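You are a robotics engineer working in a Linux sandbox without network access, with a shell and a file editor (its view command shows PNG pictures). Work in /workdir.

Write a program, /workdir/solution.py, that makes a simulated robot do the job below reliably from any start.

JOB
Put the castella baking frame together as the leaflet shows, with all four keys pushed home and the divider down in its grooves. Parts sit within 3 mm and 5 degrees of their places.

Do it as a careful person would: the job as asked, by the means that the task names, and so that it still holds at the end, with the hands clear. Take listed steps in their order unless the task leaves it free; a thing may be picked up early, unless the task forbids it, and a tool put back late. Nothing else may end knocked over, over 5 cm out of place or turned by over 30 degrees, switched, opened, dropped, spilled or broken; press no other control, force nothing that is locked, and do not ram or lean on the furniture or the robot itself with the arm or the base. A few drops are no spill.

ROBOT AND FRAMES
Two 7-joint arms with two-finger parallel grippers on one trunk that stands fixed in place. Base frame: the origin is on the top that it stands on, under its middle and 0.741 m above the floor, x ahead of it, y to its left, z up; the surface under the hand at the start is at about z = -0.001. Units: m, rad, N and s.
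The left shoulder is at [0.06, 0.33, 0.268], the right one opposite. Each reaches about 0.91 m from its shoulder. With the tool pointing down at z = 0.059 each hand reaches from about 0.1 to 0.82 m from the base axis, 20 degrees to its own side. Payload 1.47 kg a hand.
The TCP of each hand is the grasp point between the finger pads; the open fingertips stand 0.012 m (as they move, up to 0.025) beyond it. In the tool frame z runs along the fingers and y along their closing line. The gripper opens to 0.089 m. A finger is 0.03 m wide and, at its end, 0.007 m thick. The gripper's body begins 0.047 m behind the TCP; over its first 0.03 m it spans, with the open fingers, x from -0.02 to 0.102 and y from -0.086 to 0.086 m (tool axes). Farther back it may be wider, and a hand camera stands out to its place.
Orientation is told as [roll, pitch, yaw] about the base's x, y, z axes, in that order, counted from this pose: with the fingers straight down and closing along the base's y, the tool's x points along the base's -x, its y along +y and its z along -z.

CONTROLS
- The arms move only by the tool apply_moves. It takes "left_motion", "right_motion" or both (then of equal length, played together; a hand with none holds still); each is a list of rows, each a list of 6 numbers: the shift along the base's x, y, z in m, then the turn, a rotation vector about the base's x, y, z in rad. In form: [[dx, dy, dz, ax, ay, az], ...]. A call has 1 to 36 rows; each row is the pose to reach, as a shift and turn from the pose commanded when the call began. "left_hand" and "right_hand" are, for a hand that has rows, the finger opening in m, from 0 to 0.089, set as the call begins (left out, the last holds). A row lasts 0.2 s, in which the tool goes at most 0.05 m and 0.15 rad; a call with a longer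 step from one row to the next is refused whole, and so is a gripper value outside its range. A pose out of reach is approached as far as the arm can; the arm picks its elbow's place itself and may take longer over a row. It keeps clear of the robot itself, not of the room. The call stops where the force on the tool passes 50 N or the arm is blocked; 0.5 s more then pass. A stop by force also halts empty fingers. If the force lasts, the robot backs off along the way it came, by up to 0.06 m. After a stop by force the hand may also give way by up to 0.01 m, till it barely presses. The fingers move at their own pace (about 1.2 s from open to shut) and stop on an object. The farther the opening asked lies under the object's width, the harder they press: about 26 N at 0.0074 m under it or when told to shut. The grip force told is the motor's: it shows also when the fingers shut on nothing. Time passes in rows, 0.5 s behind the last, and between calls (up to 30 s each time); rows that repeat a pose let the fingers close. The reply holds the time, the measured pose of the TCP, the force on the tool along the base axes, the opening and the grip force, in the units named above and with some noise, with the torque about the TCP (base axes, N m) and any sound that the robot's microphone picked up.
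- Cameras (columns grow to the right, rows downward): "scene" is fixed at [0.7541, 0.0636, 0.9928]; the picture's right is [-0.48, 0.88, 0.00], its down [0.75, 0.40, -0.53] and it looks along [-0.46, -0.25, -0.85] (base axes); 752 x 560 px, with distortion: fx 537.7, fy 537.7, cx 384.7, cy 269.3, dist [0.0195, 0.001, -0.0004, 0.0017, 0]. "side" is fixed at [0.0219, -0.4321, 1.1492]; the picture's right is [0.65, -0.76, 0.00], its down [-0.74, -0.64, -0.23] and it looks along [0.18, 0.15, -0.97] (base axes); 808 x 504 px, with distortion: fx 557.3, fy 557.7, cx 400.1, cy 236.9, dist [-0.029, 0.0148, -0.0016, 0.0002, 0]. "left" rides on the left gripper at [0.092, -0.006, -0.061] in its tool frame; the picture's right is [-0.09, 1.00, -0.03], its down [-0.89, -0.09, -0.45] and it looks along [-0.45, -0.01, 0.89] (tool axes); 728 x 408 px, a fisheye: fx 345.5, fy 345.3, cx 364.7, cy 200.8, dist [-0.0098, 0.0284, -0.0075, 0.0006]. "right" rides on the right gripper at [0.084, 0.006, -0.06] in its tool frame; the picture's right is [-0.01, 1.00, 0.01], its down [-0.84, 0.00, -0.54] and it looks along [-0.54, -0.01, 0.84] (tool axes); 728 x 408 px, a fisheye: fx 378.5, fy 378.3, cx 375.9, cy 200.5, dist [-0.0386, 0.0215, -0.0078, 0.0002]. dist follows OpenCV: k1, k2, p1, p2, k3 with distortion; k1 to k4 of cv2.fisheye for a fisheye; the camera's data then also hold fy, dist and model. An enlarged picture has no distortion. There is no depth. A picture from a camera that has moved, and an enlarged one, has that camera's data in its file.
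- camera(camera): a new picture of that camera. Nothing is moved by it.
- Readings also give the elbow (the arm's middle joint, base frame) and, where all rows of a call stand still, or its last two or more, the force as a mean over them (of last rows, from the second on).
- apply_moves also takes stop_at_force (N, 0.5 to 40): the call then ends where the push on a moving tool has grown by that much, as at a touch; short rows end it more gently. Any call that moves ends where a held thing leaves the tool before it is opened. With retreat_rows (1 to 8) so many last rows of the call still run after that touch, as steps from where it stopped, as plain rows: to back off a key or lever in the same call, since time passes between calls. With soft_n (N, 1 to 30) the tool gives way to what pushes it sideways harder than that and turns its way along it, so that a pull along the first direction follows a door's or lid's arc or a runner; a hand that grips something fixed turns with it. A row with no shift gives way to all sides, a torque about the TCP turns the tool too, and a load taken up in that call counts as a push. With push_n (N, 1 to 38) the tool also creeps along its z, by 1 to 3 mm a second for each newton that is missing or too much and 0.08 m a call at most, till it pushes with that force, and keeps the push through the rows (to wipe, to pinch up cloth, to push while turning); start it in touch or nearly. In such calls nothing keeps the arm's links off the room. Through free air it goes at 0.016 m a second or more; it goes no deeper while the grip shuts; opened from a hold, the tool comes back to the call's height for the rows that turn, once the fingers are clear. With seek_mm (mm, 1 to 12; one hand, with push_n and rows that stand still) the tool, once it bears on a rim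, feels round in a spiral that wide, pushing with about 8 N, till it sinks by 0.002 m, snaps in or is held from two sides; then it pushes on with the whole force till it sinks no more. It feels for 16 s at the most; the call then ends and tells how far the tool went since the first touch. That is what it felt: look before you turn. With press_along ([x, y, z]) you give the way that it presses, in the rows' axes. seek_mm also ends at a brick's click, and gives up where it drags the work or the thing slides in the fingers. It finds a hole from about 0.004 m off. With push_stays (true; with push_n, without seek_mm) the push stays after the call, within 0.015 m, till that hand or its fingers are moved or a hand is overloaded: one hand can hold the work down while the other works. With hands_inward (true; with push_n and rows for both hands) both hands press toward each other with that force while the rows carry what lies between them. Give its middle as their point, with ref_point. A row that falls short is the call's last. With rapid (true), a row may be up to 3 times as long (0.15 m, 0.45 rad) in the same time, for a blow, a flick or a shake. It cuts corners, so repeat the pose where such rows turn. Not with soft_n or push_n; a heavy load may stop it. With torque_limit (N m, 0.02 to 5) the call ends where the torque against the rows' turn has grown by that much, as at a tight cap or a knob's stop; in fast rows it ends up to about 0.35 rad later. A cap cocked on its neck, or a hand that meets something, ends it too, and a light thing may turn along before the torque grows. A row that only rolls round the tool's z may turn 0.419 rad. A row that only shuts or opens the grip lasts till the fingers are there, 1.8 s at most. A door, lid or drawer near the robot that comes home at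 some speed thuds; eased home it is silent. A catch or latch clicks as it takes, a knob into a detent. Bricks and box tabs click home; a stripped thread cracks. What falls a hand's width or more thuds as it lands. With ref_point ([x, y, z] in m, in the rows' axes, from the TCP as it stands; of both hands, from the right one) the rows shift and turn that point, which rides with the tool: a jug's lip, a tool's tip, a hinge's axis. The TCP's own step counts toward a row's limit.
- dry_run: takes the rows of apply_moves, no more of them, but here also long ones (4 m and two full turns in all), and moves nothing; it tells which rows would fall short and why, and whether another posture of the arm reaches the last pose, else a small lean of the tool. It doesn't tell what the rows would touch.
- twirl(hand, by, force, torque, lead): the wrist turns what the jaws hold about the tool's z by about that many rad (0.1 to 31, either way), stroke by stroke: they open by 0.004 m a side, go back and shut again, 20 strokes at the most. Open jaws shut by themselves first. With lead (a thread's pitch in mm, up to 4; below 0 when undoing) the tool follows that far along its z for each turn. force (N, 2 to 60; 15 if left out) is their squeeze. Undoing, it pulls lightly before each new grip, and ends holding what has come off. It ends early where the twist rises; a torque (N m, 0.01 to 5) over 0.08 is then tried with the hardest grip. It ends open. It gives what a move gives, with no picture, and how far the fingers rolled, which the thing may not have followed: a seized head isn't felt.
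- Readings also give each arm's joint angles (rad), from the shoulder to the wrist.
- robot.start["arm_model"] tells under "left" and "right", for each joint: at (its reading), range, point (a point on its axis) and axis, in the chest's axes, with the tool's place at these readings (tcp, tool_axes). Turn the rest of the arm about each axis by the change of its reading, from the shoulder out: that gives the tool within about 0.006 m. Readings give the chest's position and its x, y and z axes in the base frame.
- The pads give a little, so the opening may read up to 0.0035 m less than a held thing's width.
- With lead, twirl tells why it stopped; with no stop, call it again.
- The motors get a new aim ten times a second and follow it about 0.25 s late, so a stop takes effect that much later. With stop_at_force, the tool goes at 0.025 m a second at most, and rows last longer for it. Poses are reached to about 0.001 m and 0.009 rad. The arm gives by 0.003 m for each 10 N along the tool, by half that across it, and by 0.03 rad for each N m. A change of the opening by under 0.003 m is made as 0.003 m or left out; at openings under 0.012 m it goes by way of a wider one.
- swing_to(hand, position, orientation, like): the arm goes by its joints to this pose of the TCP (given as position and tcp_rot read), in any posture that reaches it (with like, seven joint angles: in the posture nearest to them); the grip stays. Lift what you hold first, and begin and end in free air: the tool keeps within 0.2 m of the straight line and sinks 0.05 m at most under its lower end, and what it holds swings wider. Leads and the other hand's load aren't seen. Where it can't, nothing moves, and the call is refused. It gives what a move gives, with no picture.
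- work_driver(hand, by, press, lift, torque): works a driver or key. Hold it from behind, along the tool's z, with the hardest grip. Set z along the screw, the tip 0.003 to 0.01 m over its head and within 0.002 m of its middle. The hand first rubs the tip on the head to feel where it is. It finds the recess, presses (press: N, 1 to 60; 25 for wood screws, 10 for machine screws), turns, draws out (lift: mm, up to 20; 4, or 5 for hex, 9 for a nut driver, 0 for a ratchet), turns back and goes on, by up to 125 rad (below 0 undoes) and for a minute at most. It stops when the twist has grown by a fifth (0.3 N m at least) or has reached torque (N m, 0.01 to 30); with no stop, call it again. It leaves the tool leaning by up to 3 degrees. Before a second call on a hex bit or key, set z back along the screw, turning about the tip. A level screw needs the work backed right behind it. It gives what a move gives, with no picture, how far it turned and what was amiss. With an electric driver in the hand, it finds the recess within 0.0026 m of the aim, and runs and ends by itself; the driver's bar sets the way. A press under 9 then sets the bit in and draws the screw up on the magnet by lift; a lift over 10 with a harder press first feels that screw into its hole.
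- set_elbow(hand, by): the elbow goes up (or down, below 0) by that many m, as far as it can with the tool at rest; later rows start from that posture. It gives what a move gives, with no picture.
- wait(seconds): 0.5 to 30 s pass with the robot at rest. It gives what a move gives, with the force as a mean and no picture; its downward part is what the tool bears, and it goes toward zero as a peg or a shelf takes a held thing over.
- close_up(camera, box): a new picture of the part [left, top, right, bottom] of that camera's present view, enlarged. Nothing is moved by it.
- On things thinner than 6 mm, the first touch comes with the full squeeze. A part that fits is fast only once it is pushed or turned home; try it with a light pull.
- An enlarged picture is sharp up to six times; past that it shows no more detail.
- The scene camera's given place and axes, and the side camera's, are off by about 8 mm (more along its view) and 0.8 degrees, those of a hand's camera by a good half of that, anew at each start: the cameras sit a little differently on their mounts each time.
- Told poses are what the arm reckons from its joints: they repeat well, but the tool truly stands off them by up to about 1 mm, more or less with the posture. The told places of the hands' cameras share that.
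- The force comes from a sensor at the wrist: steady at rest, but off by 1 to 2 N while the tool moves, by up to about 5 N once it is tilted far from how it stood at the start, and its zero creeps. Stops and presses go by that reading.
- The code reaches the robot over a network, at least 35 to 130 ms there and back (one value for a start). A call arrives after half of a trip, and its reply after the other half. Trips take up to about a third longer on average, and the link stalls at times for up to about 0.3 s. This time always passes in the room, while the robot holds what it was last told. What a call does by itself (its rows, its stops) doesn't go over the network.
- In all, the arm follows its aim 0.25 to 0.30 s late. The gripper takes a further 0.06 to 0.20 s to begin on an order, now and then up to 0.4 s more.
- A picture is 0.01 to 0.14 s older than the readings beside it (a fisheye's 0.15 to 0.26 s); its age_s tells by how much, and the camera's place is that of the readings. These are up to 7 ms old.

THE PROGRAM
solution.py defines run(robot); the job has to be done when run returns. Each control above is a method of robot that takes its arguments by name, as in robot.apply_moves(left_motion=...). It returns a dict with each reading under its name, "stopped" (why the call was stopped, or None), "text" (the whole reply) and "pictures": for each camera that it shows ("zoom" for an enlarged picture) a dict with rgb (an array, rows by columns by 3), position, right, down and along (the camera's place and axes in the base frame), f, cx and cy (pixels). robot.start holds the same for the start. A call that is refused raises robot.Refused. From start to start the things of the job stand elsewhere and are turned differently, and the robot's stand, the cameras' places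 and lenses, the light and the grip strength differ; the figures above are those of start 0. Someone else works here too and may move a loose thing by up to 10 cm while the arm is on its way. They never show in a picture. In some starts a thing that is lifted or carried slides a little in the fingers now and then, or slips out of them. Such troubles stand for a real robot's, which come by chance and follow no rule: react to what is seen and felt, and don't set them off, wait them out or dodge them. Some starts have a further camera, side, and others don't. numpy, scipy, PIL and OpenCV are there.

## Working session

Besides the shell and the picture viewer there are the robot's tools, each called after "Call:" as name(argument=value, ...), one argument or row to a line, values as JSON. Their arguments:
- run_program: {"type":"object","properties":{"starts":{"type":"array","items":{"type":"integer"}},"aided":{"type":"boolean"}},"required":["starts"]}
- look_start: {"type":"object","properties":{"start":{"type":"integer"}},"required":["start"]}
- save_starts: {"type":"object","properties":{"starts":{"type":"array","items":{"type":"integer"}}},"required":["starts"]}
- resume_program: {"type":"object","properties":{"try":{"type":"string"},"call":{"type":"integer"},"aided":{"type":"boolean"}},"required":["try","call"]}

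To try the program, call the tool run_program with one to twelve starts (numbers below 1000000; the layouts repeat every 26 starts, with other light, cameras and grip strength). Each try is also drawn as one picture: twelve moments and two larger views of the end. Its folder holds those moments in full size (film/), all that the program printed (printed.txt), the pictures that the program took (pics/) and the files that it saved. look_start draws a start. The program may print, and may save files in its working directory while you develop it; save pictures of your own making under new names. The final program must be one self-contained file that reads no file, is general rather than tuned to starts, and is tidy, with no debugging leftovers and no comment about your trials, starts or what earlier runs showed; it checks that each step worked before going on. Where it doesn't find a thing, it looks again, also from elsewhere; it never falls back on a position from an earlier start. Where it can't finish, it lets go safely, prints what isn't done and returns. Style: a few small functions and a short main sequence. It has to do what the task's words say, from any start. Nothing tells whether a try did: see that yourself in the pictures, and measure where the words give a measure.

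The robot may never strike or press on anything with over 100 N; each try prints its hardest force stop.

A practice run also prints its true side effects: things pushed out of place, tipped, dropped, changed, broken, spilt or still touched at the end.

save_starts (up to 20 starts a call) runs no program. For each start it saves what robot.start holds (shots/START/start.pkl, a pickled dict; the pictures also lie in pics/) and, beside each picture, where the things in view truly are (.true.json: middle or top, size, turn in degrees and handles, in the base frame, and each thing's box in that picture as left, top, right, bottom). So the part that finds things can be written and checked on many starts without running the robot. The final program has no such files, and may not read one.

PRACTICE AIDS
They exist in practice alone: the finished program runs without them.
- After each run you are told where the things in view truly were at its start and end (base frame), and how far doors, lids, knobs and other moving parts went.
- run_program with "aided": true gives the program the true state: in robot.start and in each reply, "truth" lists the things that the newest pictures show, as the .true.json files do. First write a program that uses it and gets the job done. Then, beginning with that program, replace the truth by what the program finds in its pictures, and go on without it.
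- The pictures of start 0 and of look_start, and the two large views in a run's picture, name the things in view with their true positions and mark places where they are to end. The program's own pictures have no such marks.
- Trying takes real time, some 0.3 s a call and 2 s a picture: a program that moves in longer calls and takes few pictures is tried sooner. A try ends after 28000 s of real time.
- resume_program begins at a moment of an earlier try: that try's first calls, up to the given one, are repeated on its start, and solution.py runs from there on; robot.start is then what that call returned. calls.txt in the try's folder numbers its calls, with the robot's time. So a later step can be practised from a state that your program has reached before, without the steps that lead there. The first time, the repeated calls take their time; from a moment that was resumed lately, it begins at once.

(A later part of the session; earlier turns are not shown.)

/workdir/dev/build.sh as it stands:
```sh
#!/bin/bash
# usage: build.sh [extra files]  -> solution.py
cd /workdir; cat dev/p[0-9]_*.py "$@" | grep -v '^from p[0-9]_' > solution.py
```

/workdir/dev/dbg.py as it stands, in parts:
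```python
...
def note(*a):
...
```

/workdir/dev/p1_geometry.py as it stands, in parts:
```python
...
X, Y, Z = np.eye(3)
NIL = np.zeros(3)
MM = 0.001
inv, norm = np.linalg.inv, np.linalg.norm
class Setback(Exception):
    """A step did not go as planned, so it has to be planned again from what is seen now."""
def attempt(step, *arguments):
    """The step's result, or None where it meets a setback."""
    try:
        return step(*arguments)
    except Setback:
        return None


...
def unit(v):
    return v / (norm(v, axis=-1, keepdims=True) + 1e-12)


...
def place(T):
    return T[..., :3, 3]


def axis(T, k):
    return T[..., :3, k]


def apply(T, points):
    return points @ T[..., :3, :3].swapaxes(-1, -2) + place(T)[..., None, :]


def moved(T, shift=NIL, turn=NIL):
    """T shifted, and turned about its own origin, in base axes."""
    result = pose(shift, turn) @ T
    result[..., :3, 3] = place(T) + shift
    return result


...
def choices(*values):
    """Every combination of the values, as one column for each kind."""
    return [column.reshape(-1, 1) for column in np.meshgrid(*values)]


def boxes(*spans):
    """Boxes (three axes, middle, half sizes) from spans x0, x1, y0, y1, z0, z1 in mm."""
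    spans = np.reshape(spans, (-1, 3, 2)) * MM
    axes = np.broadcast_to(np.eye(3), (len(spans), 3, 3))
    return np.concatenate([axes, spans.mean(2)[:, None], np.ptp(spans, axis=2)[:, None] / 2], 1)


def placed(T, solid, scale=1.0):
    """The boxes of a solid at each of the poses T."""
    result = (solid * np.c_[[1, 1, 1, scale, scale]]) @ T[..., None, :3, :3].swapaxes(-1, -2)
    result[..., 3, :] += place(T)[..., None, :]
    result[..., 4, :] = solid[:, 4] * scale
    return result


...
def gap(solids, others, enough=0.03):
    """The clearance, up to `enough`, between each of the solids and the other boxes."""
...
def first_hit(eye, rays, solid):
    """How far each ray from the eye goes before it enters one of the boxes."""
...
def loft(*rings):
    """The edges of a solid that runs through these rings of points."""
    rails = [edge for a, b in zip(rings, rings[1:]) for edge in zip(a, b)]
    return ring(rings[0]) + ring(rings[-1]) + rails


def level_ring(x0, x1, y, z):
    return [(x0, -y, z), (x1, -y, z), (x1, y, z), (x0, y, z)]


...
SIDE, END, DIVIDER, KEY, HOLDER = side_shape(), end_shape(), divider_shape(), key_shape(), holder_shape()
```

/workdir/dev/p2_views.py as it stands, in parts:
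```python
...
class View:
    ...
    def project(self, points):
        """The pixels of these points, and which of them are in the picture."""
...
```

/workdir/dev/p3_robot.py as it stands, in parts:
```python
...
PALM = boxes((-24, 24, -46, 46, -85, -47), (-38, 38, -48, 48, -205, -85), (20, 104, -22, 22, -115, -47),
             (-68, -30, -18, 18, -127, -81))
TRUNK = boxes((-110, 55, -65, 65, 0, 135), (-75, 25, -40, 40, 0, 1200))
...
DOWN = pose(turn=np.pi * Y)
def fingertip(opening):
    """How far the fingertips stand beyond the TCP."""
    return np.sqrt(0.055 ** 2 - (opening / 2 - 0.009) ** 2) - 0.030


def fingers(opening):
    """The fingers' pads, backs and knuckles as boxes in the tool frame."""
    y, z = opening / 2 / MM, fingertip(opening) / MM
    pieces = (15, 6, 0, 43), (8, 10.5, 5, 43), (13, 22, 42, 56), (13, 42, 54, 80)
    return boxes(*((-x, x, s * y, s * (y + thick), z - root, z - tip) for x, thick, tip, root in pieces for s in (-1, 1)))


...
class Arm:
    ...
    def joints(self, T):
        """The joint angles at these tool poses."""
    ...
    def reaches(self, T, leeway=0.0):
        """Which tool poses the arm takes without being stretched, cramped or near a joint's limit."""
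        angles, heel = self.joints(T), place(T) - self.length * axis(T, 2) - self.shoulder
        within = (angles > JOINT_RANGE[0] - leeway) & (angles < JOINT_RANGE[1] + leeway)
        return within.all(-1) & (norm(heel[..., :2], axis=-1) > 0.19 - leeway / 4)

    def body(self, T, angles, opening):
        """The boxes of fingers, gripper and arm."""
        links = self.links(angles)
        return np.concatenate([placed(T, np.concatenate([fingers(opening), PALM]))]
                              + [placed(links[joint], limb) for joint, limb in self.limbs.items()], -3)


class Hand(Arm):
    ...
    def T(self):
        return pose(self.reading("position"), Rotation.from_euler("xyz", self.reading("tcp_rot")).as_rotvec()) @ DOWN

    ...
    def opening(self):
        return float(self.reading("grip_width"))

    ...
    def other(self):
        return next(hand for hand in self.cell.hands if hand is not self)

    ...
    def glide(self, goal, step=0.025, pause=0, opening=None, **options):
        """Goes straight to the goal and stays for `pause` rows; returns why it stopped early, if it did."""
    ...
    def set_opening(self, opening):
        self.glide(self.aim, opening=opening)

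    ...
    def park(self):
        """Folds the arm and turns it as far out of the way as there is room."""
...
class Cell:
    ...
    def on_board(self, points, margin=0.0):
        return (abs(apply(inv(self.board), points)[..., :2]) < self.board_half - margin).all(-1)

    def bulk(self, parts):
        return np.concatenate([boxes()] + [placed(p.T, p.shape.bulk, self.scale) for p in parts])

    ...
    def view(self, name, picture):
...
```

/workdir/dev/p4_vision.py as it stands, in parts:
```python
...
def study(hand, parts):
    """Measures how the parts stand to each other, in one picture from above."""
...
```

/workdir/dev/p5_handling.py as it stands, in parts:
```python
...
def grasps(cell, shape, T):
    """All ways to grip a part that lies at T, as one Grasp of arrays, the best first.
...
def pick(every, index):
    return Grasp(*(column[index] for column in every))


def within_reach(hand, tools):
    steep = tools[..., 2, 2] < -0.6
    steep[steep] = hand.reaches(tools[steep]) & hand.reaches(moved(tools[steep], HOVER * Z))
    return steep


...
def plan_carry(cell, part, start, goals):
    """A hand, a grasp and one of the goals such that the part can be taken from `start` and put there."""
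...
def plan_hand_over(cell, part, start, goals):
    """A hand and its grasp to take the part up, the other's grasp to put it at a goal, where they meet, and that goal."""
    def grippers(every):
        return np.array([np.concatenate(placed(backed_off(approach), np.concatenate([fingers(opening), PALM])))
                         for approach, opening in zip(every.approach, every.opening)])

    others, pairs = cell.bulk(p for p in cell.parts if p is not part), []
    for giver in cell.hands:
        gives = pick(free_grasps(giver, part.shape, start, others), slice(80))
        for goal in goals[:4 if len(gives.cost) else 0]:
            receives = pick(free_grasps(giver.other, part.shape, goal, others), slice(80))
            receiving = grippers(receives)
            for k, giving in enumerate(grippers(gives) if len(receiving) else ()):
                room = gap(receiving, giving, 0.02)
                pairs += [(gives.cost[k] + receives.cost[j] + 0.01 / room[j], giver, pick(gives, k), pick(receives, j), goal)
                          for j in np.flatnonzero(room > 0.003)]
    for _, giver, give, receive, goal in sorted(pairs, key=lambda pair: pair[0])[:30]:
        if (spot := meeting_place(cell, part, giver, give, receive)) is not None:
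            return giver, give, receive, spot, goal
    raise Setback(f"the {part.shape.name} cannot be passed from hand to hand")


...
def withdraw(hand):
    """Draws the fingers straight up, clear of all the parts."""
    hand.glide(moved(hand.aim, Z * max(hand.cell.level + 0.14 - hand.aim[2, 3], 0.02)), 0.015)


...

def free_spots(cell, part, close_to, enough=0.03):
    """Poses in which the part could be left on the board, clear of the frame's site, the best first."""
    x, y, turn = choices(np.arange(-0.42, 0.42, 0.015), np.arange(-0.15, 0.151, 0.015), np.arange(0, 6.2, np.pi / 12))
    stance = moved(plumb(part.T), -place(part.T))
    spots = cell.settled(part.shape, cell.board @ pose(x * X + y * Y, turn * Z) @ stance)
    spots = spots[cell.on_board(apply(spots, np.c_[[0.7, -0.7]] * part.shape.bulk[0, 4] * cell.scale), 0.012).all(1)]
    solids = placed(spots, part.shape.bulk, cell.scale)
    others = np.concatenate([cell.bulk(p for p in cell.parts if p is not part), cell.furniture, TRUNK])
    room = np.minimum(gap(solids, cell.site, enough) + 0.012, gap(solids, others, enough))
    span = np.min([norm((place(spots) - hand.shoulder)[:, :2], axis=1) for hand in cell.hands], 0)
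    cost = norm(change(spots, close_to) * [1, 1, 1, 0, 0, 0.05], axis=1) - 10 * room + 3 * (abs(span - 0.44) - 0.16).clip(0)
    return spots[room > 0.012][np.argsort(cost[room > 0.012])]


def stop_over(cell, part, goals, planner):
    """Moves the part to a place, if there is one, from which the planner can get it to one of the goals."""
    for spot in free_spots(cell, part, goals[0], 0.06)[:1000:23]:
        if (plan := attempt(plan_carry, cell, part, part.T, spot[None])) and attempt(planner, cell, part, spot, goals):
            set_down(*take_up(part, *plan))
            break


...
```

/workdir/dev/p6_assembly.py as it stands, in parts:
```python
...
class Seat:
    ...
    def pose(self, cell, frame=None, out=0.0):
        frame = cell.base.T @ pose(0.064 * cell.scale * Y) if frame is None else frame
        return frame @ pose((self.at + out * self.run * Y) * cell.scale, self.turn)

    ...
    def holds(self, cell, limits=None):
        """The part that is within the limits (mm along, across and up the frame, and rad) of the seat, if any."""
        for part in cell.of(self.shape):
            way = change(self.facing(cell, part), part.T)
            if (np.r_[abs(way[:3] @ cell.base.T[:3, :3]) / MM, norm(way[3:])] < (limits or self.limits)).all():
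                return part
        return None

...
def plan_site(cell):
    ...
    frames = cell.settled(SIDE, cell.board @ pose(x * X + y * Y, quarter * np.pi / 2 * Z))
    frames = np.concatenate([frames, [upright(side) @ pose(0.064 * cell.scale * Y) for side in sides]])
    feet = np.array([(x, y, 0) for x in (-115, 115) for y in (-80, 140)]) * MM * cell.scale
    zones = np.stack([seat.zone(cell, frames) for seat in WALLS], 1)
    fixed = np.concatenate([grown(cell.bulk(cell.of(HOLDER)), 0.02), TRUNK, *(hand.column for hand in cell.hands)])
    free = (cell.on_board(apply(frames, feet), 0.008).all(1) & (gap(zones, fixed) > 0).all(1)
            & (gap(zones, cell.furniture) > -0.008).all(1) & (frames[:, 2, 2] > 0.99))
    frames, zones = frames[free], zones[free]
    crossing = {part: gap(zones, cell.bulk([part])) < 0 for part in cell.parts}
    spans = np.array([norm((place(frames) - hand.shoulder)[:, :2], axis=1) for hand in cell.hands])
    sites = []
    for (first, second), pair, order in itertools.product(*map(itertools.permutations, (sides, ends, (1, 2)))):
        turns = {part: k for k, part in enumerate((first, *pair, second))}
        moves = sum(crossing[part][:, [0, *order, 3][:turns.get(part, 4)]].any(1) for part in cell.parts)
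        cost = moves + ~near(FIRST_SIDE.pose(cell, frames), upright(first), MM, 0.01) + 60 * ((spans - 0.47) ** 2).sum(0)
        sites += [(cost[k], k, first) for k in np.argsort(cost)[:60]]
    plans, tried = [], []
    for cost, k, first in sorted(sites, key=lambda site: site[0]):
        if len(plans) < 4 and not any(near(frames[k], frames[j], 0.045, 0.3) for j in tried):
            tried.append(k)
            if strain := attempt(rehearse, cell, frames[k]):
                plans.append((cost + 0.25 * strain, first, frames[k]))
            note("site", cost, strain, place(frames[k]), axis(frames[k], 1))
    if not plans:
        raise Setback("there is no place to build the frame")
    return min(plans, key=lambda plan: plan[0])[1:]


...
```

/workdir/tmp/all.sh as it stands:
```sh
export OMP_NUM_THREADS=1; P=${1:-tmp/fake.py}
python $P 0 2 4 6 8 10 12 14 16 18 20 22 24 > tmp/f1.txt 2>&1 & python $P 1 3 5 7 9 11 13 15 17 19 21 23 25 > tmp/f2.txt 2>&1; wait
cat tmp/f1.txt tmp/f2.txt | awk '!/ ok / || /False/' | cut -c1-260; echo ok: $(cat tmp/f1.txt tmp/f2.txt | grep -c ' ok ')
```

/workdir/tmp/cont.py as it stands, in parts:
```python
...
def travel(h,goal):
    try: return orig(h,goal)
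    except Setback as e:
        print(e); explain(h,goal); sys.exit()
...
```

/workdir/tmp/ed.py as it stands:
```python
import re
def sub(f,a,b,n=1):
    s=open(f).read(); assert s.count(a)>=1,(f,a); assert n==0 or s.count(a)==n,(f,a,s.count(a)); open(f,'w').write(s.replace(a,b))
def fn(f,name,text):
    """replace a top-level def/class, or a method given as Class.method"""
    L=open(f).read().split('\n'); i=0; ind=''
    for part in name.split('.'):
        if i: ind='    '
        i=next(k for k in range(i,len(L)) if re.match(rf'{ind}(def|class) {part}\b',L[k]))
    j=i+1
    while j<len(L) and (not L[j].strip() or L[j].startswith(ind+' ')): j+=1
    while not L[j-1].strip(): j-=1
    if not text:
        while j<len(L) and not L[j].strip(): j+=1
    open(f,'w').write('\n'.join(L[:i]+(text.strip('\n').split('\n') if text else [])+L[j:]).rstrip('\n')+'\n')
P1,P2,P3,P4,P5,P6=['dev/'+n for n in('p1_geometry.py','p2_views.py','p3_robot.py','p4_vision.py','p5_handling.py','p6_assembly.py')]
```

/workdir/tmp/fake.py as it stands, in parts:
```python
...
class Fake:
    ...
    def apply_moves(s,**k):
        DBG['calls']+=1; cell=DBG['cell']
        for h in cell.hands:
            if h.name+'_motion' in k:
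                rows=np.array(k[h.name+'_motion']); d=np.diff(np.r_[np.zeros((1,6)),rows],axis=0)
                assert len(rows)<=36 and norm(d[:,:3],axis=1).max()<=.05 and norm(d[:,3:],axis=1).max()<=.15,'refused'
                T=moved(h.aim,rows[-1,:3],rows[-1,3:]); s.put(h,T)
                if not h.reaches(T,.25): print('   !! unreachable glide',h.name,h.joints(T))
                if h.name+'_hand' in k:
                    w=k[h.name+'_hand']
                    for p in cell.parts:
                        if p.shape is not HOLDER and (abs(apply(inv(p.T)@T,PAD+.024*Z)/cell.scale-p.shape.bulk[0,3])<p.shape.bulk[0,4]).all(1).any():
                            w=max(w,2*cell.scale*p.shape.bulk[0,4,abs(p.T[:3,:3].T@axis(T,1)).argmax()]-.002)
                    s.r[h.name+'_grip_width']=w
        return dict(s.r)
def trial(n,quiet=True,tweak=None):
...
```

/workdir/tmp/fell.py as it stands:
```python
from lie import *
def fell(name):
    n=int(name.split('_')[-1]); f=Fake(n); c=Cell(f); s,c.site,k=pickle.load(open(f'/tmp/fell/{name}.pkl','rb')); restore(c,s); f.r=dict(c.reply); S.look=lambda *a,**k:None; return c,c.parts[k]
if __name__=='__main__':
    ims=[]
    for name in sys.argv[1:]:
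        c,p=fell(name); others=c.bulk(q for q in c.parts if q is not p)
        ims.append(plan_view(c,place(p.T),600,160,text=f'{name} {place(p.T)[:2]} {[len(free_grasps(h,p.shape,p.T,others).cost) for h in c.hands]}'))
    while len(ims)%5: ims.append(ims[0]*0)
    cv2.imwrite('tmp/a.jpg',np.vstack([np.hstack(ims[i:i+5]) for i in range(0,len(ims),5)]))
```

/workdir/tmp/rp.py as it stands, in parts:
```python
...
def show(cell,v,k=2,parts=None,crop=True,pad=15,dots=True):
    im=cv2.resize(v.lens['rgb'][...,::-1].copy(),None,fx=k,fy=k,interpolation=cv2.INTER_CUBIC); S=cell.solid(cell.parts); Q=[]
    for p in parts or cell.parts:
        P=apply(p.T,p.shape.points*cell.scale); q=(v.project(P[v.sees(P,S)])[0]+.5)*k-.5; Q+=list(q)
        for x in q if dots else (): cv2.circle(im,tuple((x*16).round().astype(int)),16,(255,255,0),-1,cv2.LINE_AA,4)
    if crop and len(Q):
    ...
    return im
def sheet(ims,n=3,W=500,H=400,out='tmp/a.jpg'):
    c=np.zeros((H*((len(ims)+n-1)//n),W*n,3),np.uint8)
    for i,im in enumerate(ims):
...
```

```bash
cd /workdir; cut -c1-330 runs/023_start7/notes.txt | sed -E 's/ +/ /g' | grep -v STOP | cut -c1-150; grep dragged runs/023_start7/notes.txt | head -1
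```

```text
#200 touch [-0.1 0.06 0.65 -2.76 -2. 2.42] [-1.3 -0.6 1.1]
#201 dragged [-18.5 -0.4 0.4 -2.74 -6.01 -1.18] [ 0.8 -1.3 3.5] t: 373.6|left_position: [0.2179, 0.5746, 0.368]|left_tcp_rot: [-0.003, 0.002, -2.141]|
#202 up [-1.4 -0.2 -2.7 2.74 5.01 1.18]
4 0.4 [-0.02 -0. -0. ] moved [-15.15 -0.14 0.43] 126.0
#205 touch [-0.88 0. 0.37 1.87 10. 2.27] [-1.3 -1. 0.9]
#206 dragged [-16.7 -0.7 0.1 0.03 -16. 0. ] [ 2.7 -1.4 7.3] t: 381.1|left_position: [0.2179, 0.5747, 0.368]|left_tcp_rot: [-0.002, 0.002, -2.141]|left
#207 up [-4.3 1.2 -9.7 -0.03 16. -0. ]
8 0.35000000000000003 [-0.02 -0. -0. ] moved [-12. 1. 0.] 133.0
#209 ASTRAY None [ 0.07 1.12 0.01 0.86 -0.04 0.88 0.1 ]
#211 touch [ 0.07 0.2 0.29 -1.91 2. 1. ] [-1. -0.8 1. ]
#212 dragged [-12.8 -1.7 0.1 0.04 -28. 0. ] [ 5.6 -2.1 13.7] t: 389.5|left_position: [0.2178, 0.5747, 0.368]|left_tcp_rot: [-0.002, 0.002, -2.141]|lef
#213 up [ -7.8 1.2 -17.4 -0.04 28. -0. ]
15 0.30000000000000004 [-0.02 -0. -0. ] moved [-16. 3. 0.] 146.0
#215 ASTRAY None [ 0.08 1.08 0.01 0.92 -0.04 0.91 0.1 ]
#217 touch [ 0.5 0.2 0.18 -0. 6. 1.59] [-1.2 -0.5 1. ]
#218 dragged [ 1.7 40.7 0.2 0.03 -11. 2. ] [-1.1 -1.4 8. ] t: 400.0|left_position: [0.2179, 0.5747, 0.368]|left_tcp_rot: [-0.002, 0.002, -2.141]|left_
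#219 up [-3.7 -0.8 -9.4 -0.03 11. -2. ]
8 0.25 [0. 0.04 0. ] moved [ 2. 41. 0.] 152.0
#221 ASTRAY None [ 0.14 1.12 0. 0.83 -0.04 0.94 0.17]
#223 touch [ 1.1 0. 0.48 -0. 4. 1.59] [-1. -0.7 1. ]
#224 dragged [-35.8 -0.6 -0.1 1.96 -17. 0.5 ] [ 3.8 -1.3 8.3] t: 409.6|left_position: [0.2178, 0.5747, 0.368]|left_tcp_rot: [-0.002, 0.002, -2.141]|le
#225 up [ -5. 1.1 -10.5 -1.97 19. -0.5 ]
8 0.25 [-0.04 -0. -0. ] moved [-1. 0. 0.] 153.0
#228 touch [ 0. -0.1 0.38 -0. 4. 1.59] [-0.9 -0.8 1.1]
#229 dragged [-45.8 -0.5 0.1 1.96 -18. 0.5 ] [ 3.5 -1. 7.3] t: 420.1|left_position: [0.2179, 0.5747, 0.368]|left_tcp_rot: [-0.002, 0.002, -2.141]|left
#230 up [-4.9 0.7 -8.7 -1.96 16. -0.51]
8 0.25 [-0.05 -0. -0. ] moved [ 0. -1. 0.] 153.0
#233 touch [ 0.4 0. 0.38 -0. 2. 1.59] [-0.9 -0.7 1.1]
#234 dragged [-41. -1. 0.3 1.97 -35. -0.48] [ 8.1 -1.3 15.3] t: 430.0|left_position: [0.2178, 0.5747, 0.368]|left_tcp_rot: [-0.002, 0.002, -2.141]|lef
#235 up [ -9.3 1.7 -19.2 -0.04 33. 1. ]
15 0.25 [-0.05 -0. -0. ] moved [-1. 0. 0.] 154.0
#238 touch [-0.1 -0.1 0.28 -0. 2. 1.59] [-0.9 -0.8 0.8]
#239 dragged [ 2.3 48.3 0. -1.93 -7. -2.5 ] [-1.7 -3.4 7.9] t: 439.9|left_position: [0.2178, 0.5747, 0.368]|left_tcp_rot: [-0.002, 0.002, -2.141]|left
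#240 up [-2.8 2. -9. 1.93 9. 2.5 ]
8 0.25 [0. 0.05 0. ] moved [ 3. 50. 0.] 164.0
#201 dragged [-18.5   -0.4    0.4   -2.74  -6.01  -1.18] [ 0.8 -1.3  3.5] t: 373.6|left_position: [0.2179, 0.5746, 0.368]|left_tcp_rot: [-0.003, 0.002, -2.141]|left_ft_force: [-0.1, -0.3, 0.1]|left_wrist_torque: [0.06, 0.0, 0.01]|left_grip_width: 0.0348|left_gripper_force: 0.1|left_joint angles: [-0.983, -0.621, -0.009, 2.19, -0.007, 1.571, 0.012]|left_elbow: [-0.0109, 0.
```

```bash
cd /workdir; python - <<'E'
import cv2,glob,numpy as np
f=sorted(glob.glob('runs/023_start7/pics/*right.png')); print(f)
ims=[cv2.resize(cv2.imread(x),(533,300)) for x in f[-8:][:6]]
cv2.imwrite('tmp/a.jpg',np.vstack([np.hstack(ims[:3]),np.hstack(ims[3:])]))
E
```

```text
['runs/023_start7/pics/240_right.png', 'runs/023_start7/pics/246_right.png', 'runs/023_start7/pics/252_right.png', 'runs/023_start7/pics/258_right.png', 'runs/023_start7/pics/265_right.png', 'runs/023_start7/pics/270_right.png', 'runs/023_start7/pics/276_right.png', 'runs/023_start7/pics/281_right.png']
```

View /workdir/tmp/a.jpg

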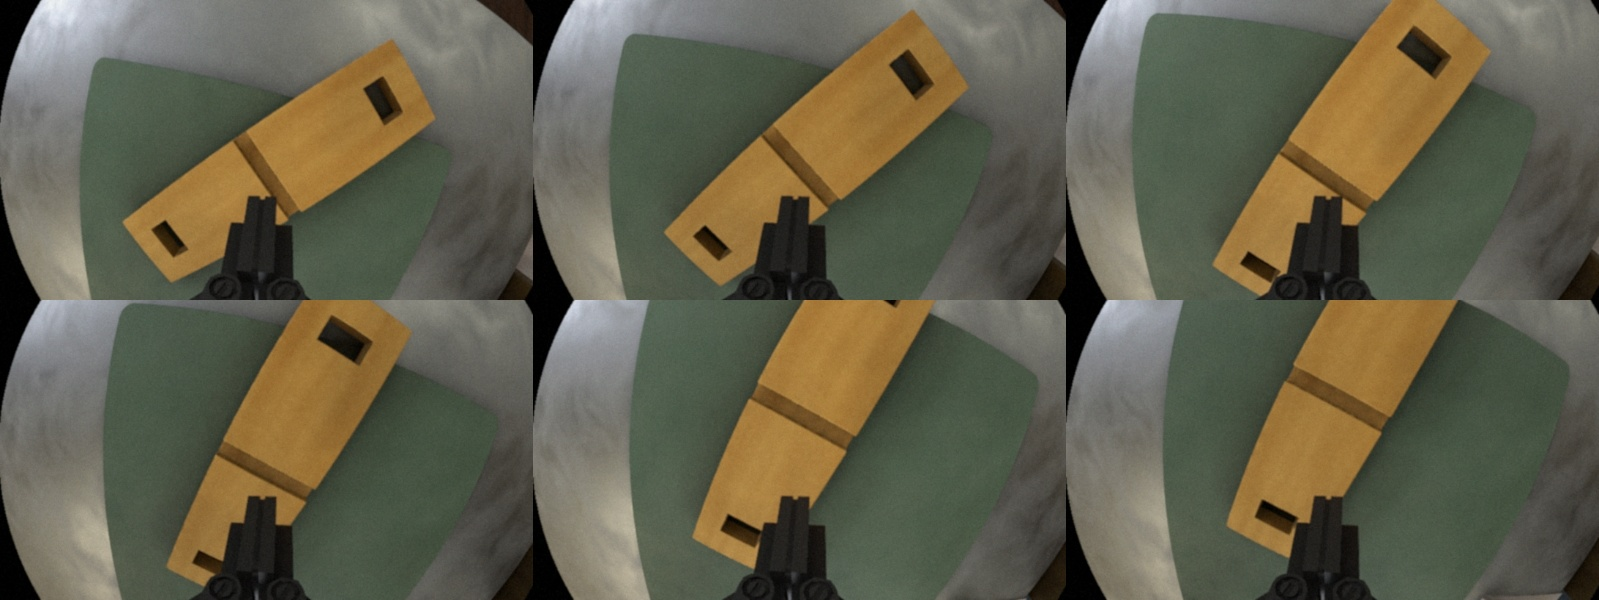

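```bash
cd /workdir; cat > tmp/e.py <<'E'
from ed import *
sub(P5,'''def free_spots(cell''','''def remoteness(cell, spots):
    """How far the poses are outside the range in which the nearer arm works at ease."""
    span = np.min([norm((place(spots) - hand.shoulder)[..., :2], axis=-1) for hand in cell.hands], 0)
    return (abs(span - 0.44) - 0.16).clip(0)


def free_spots(cell''')
sub(P5,'''    span = np.min([norm((place(spots) - hand.shoulder)[:, :2], axis=1) for hand in cell.hands], 0)
''','')
sub(P5,"- 10 * room + 3 * (abs(span - 0.44) - 0.16).clip(0)","- 10 * room + 3 * remoteness(cell, spots)")
fn(P5,'lift','''
def plan_drag(cell, part):
    """A hand, its pose on top of a fallen part, and a shift that leaves more room to grip the part."""
    others = np.concatenate([cell.bulk(p for p in cell.parts if p is not part), cell.furniture, TRUNK])
    lengths = np.c_[np.arange(0, 0.125, 0.01)]
    shifts = lengths[..., None] * axis(cell.board @ pose(turn=np.c_[np.arange(16)] * np.pi / 8 * Z), 0)
    spots, grasp = moved(part.T, shifts), pick(grasps(cell, part.shape, part.T), slice(2))
    room = gap(placed(spots, part.shape.bulk, cell.scale), others)
    passable = (room > min(room[0, 0], 0) - 2 * MM) & (cell.on_board(place(spots), 0.03) | ~cell.on_board(place(spots[0]), 0.03))
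    gripper = placed(spots[:, :, None] @ grasp.approach, np.concatenate([fingers(grasp.opening[0]), PALM]))
    ease = gap(gripper, others, 0.015).max(2) - 0.3 * remoteness(cell, spots) - 0.05 * lengths
    better = (np.cumprod(passable, 0) > 0) & (ease > ease[0, 0] + 0.002)
    sky = apply(part.T, part.shape.bulk[:1, 3] * cell.scale)[0] + Z
    top = sky - Z * first_hit(sky, -Z[None], cell.bulk([part]))
    turn, lean, offset = choices(np.arange(24) * np.pi / 12, (0, 0.25, -0.25, 0.45, -0.45, 0.6, -0.6), (0, 0.011, -0.011))
    tools = (moved(cell.board, top + 0.015 * np.sin(abs(lean)) * Z - place(cell.board)) @ pose(turn=turn * Z)
             @ pose(offset * X, lean * Y) @ DOWN @ pose(-fingertip(0) * Z))
    for shift, hand in itertools.product(shifts[better][np.argsort(-ease[better])][:30], cell.hands):
        ways = moved(tools[:, None], np.array([NIL, shift]))
        ways = ways[within_reach(hand, ways).all(1)]
        for way in ways[hand.room(ways, 0, np.concatenate([others, hand.other.parked])).min(1) > 0.002][:1]:
            return hand, way[0], shift
    return None


def drag(part, hand, tool, shift):
    """Draws a fallen part along the board with the shut fingers pressed lightly on it."""
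    note("drag", part.shape.name, hand.name, shift, axis(tool, 2))
    hand.other.park()
    hand.set_opening(0)
    hand.travel(moved(tool, 0.02 * Z))
    if hand.glide(moved(tool, -0.012 * Z), 0.003, stop_at_force=3):
        hand.glide(moved(hand.aim, -1.5 * MM * Z))
        hand.glide(moved(hand.aim, shift), 0.004, stop_at_force=10)
        part.T = moved(part.T, (place(hand.T) - place(tool)) * [1, 1, 0])
    withdraw(hand)
    study(hand, [part])


def lift(cell, part, goals, drags=2):
    """Gets the part into a grip that suits one of the goals, if it can; returns the hand and that goal."""
    alike = (goals[:, None] @ part.shape.alike).reshape(-1, 4, 4)
    for planner, action in ((plan_carry, take_up), (plan_hand_over, hand_over)):
        plan = planner(cell, part, part.T, alike)
        if not plan and (action is hand_over if part.fallen else part.shape is not KEY):
            stop_over(cell, part, alike, planner)
            plan = planner(cell, part, part.T, alike)
        if plan:
            return action(part, *plan)
    if drags and abs(part.T[2, 2]) < 0.95 and (plan := plan_drag(cell, part)):
        drag(part, *plan)
        return lift(cell, part, goals, drags - 1)
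    return None
''')
sub(P5,'''    if not plans:
        raise Setback(f"neither hand can take the {part.shape.name} to its place")
    return min(plans, key=lambda plan: plan[0])[1:]''','''    return min(plans, key=lambda plan: plan[0])[1:] if plans else None''')
sub(P5,'''    raise Setback(f"the {part.shape.name} cannot be passed from hand to hand")''','''    return None''')
sub(P5,"(plan := attempt(plan_carry, cell, part, part.T, spot[None])) and attempt(planner, cell, part, spot, goals)","(plan := plan_carry(cell, part, part.T, spot[None])) and planner(cell, part, spot, goals)")
sub(P6,"crossing = {part: gap(zones, cell.bulk([part])) < 0 for part in cell.parts}","crossing = {part: (gap(zones, cell.bulk([part]), 0.05) < 0.04 * part.fallen) * (1 + part.fallen) for part in cell.parts}")
sub(P6,"[:turns.get(part, 4)]].any(1)","[:turns.get(part, 4)]].max(1, initial=0)")
E
PYTHONPATH=$PYTHONPATH:tmp python tmp/e.py; (SH=SIDE python tmp/drop.py 8 24 5 & SH=END python tmp/drop.py 2 15 17; wait) | cut -c1-900; python tmp/cont.py 021_start7 196 2>&1 | grep -E "lift|drag|hand over|Error|Setback"
```

```text
short end 0 2 ok calls 246 {None: 29, 'carry': 5, True: 10} cpu 20
long side 0 8 Setback: fell. | Setback: there is no way to get the long side to its place. calls 59 {None: 10, 'carry': 1} cpu 29
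short end 0 15 ok calls 244 {None: 31, 'carry': 5, True: 10} cpu 26
long side 0 24 Setback: fell. | Setback: there is no way to get the long side to its place. calls 82 {None: 14, 'carry': 3} cpu 19
long side 0 5 Setback: fell. | Setback: there is no way to get the long side to its place. calls 84 {None: 14, 'carry': 3} cpu 15
short end 0 17 ok calls 239 {None: 29, 'carry': 5, True: 10} cpu 20
#0 drag long side right [-0.12 -0.02  0.  ] [ 0.37  0.23 -0.9 ]
#6 drag long side right [-0.12 -0.02  0.  ] [ 0.37  0.23 -0.9 ]
#11 drag long side right [-0.12 -0.02  0.  ] [ 0.37  0.23 -0.9 ]
#16 drag long side right [-0.12 -0.02  0.  ] [ 0.37  0.23 -0.9 ]
    raise Setback(f"there is no way to get the {parts[0].shape.name} to its place")
S.Setback: there is no way to get the long side to its place
```

```bash
cd /workdir; cat > tmp/e.py <<'E'
from ed import *
s=open(P5).read(); a=s.index("    sky = apply(part.T"); b=s.index("        for way in ways[hand.room")
s=s[:a]+'''    tools = pressing_poses(cell, part)
    for shift, hand in itertools.product(shifts[better][np.argsort(-ease[better])][:30], cell.hands):
        ways = moved(tools[:, None], np.array([NIL, shift, 0.03 * Z]))
        ways = ways[hand.reaches(ways, 0.05).all(1)][:300]
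'''+s[b:]
open(P5,'w').write(s)
sub(P5,'''def plan_drag(''','''def pressing_poses(cell, part):
    """Tool poses that have the shut fingertips on top of the part, those at its middle first."""
    middle, half = part.shape.bulk[0, 3:] * cell.scale
    offsets = np.hstack(choices(*[(0, 0.6, -0.6)] * 3)) * half
    points = apply(part.T, middle + offsets[np.argsort(norm(offsets, axis=1))])
    sky, rays = points[0] + Z, unit(points - points[0] - Z)
    tops = moved(cell.board, sky + rays * first_hit(sky, rays, cell.bulk([part]))[:, None] - place(cell.board))
    turn, lean = choices(np.arange(16) * np.pi / 8, (0, 0.01, -0.01, 0.25, -0.25, 0.45, -0.45, 0.6, -0.6))
    stances = pose(turn=turn * Z) @ pose(turn=lean * Y) @ pose(fingertip(0) * Z - 0.012 * np.sign(lean) * X) @ DOWN
    return (tops[:, None] @ stances).reshape(-1, 4, 4)


def plan_drag(''')
sub('tmp/fake.py',"""                    s.r[h.name+'_grip_width']=w
        return dict(s.r)""","""                    s.r[h.name+'_grip_width']=w
        return dict(s.r,stopped='touch' if k.get('stop_at_force')==3 else None)""")
E
PYTHONPATH=$PYTHONPATH:tmp python tmp/e.py; (SH=SIDE python tmp/drop.py 8 24 5 & python tmp/cont.py 021_start7 196 2>&1 | grep -E "lift|drag|hand over|Error|Setback"; wait) | cut -c1-900
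```

```text
#0 drag long side right [-0.12 -0.02  0.  ] [ 0.48  0.3  -0.83]
#8 hand over [ 0.67 -0.16  0.08] [0.04 0.   0.03] [ 0.  0. -1.]
#8 lift long side right 5.12 0.0839 [-0.02 -0.01  0.  ] [0. 1. 0.]
#57 lift key right 2.09 0.0312 [0.01 0.   0.04] [-0.3   0.   -0.96]
#73 lift key right 2.09 0.0312 [0.01 0.   0.04] [-0.3   0.   -0.96]
#90 lift key right 2.09 0.0312 [0.01 0.   0.04] [-0.3   0.   -0.96]
#107 lift key right 2.49 0.0312 [0.01 0.   0.04] [-0.52  0.   -0.85]
#124 lift divider left 1.27 0.0274 [0.   0.   0.03] [ 0.  0. -1.]
long side 0 8 ok calls 221 {None: 28, 'carry': 4, True: 10} cpu 22
long side 0 24 Setback: fell. | Setback: there is no way to get the long side to its place. calls 82 {None: 14, 'carry': 3} cpu 21
long side 0 5 ok calls 221 {None: 28, 'carry': 4, True: 10} cpu 13
```

```bash
cd /workdir; cat > tmp/e.py <<'E'
from ed import *
sub(P5,"[np.argsort(-ease[better])][:30]","[np.argsort(-cell.rng.normal(ease, cell.unrest / 15)[better])][:30]")
from fell import *
c,p=fell('l_0_24'); print(plan_drag(c,p)); T=pressing_poses(c,p); print(np.isfinite(T).all((1,2)).mean(), [h.reaches(T,.05).sum() for h in c.hands]); h=c.hands[1]; T=T[h.reaches(T,.05)][:300]
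print(h.room(T,0,boxes()).max(), gap(h.body(T[0],h.joints(T[0]),0)[:,None],c.furniture)/MM,h.joints(T[0]))
E
PYTHONPATH=$PYTHONPATH:tmp python tmp/e.py
```

```text
None
1.0 [np.int64(0), np.int64(276)]
-0.009213155135512352 [ 30.    30.    30.    30.    30.    30.    30.    30.    30.    30.    30.    30.    30.    -1.35 -28.89] [ 0.19  1.25  0.    0.72 -0.27  0.78  0.6 ]
```

```bash
cd /workdir; cat > tmp/e.py <<'E'
from fell import *
from rp import show,sheet
c,p=fell('l_0_24'); ims=[]
for n in ('scene','side'):
    if n in c.robot.start['pictures']:
        v=c.view(n,c.robot.start['pictures'][n]); im=show(c,v,2,[p],crop=False)
        h=c.hands[1]; T=pressing_poses(c,p); T=T[h.reaches(T,.05)][0]
        for b in np.r_[c.furniture,h.body(T,h.joints(T),0)[-3:]]:
            for a,bb in loft(level_ring(-1,1,1,-1),level_ring(-1,1,1,1)):
                P=b[3]+(np.linspace(a,bb,300)*b[4])@b[:3]; q,s=v.project(P)
                for x in q[s]: cv2.circle(im,tuple((x*2).astype(int)),1,(0,0,255),-1)
        ims.append(im)
sheet(ims,len(ims),800,560); print(gap(h.body(T,h.joints(T),0)[None,-1:],c.furniture[:1]))
E
PYTHONPATH=$PYTHONPATH:tmp python tmp/e.py
```

```text
[-0.03]
```

View /workdir/tmp/a.jpg

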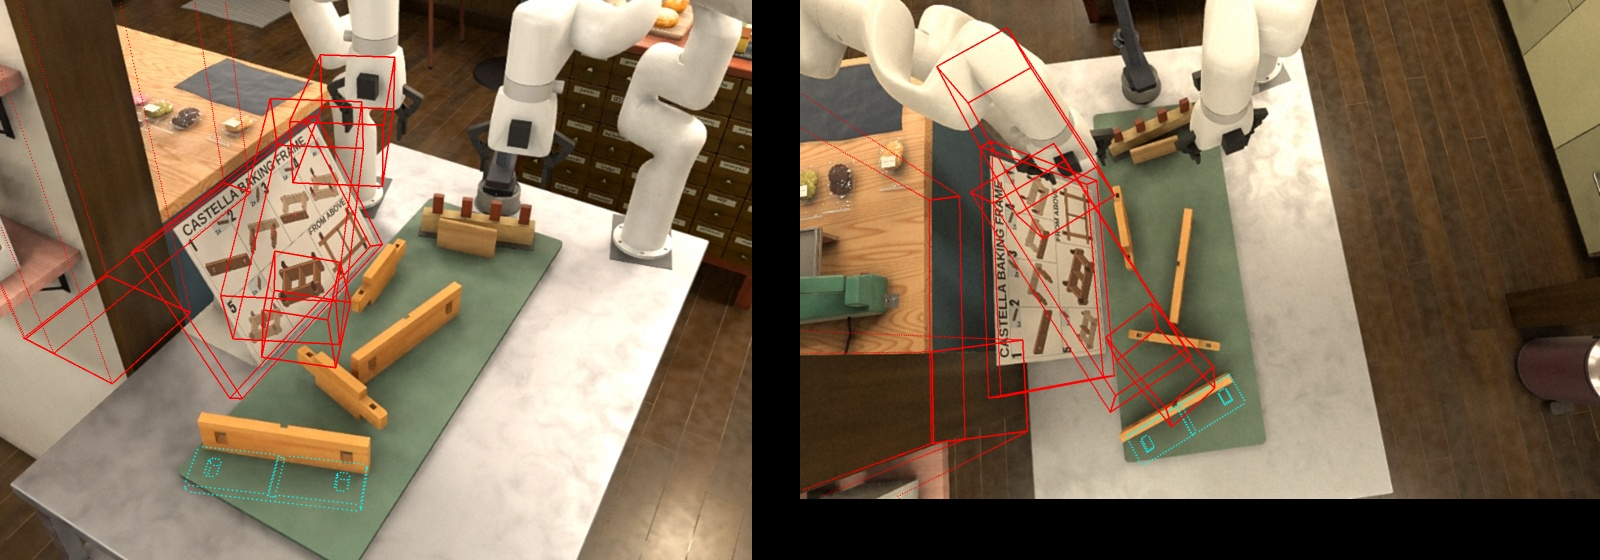

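```bash
cd /workdir; dev/build.sh dev/dbg.py; SEED=1 SH=KEY,DIVIDER bash tmp/all.sh tmp/drop.py
```

```text
key 1 10 Setback: fell. | Setback: the left hand has no clear way. calls 170 {None: 23, 'carry': 4, True: 6} cpu 15
divider 1 24 Setback: fell. | Setback: there is no way to get the divider to its place. calls 186 {None: 24, 'carry': 4, True: 8} cpu 27
key 1 17 Setback: fell. | Setback: the left hand has no clear way. calls 174 {None: 23, 'carry': 4, True: 6} cpu 12
ok: 49
```

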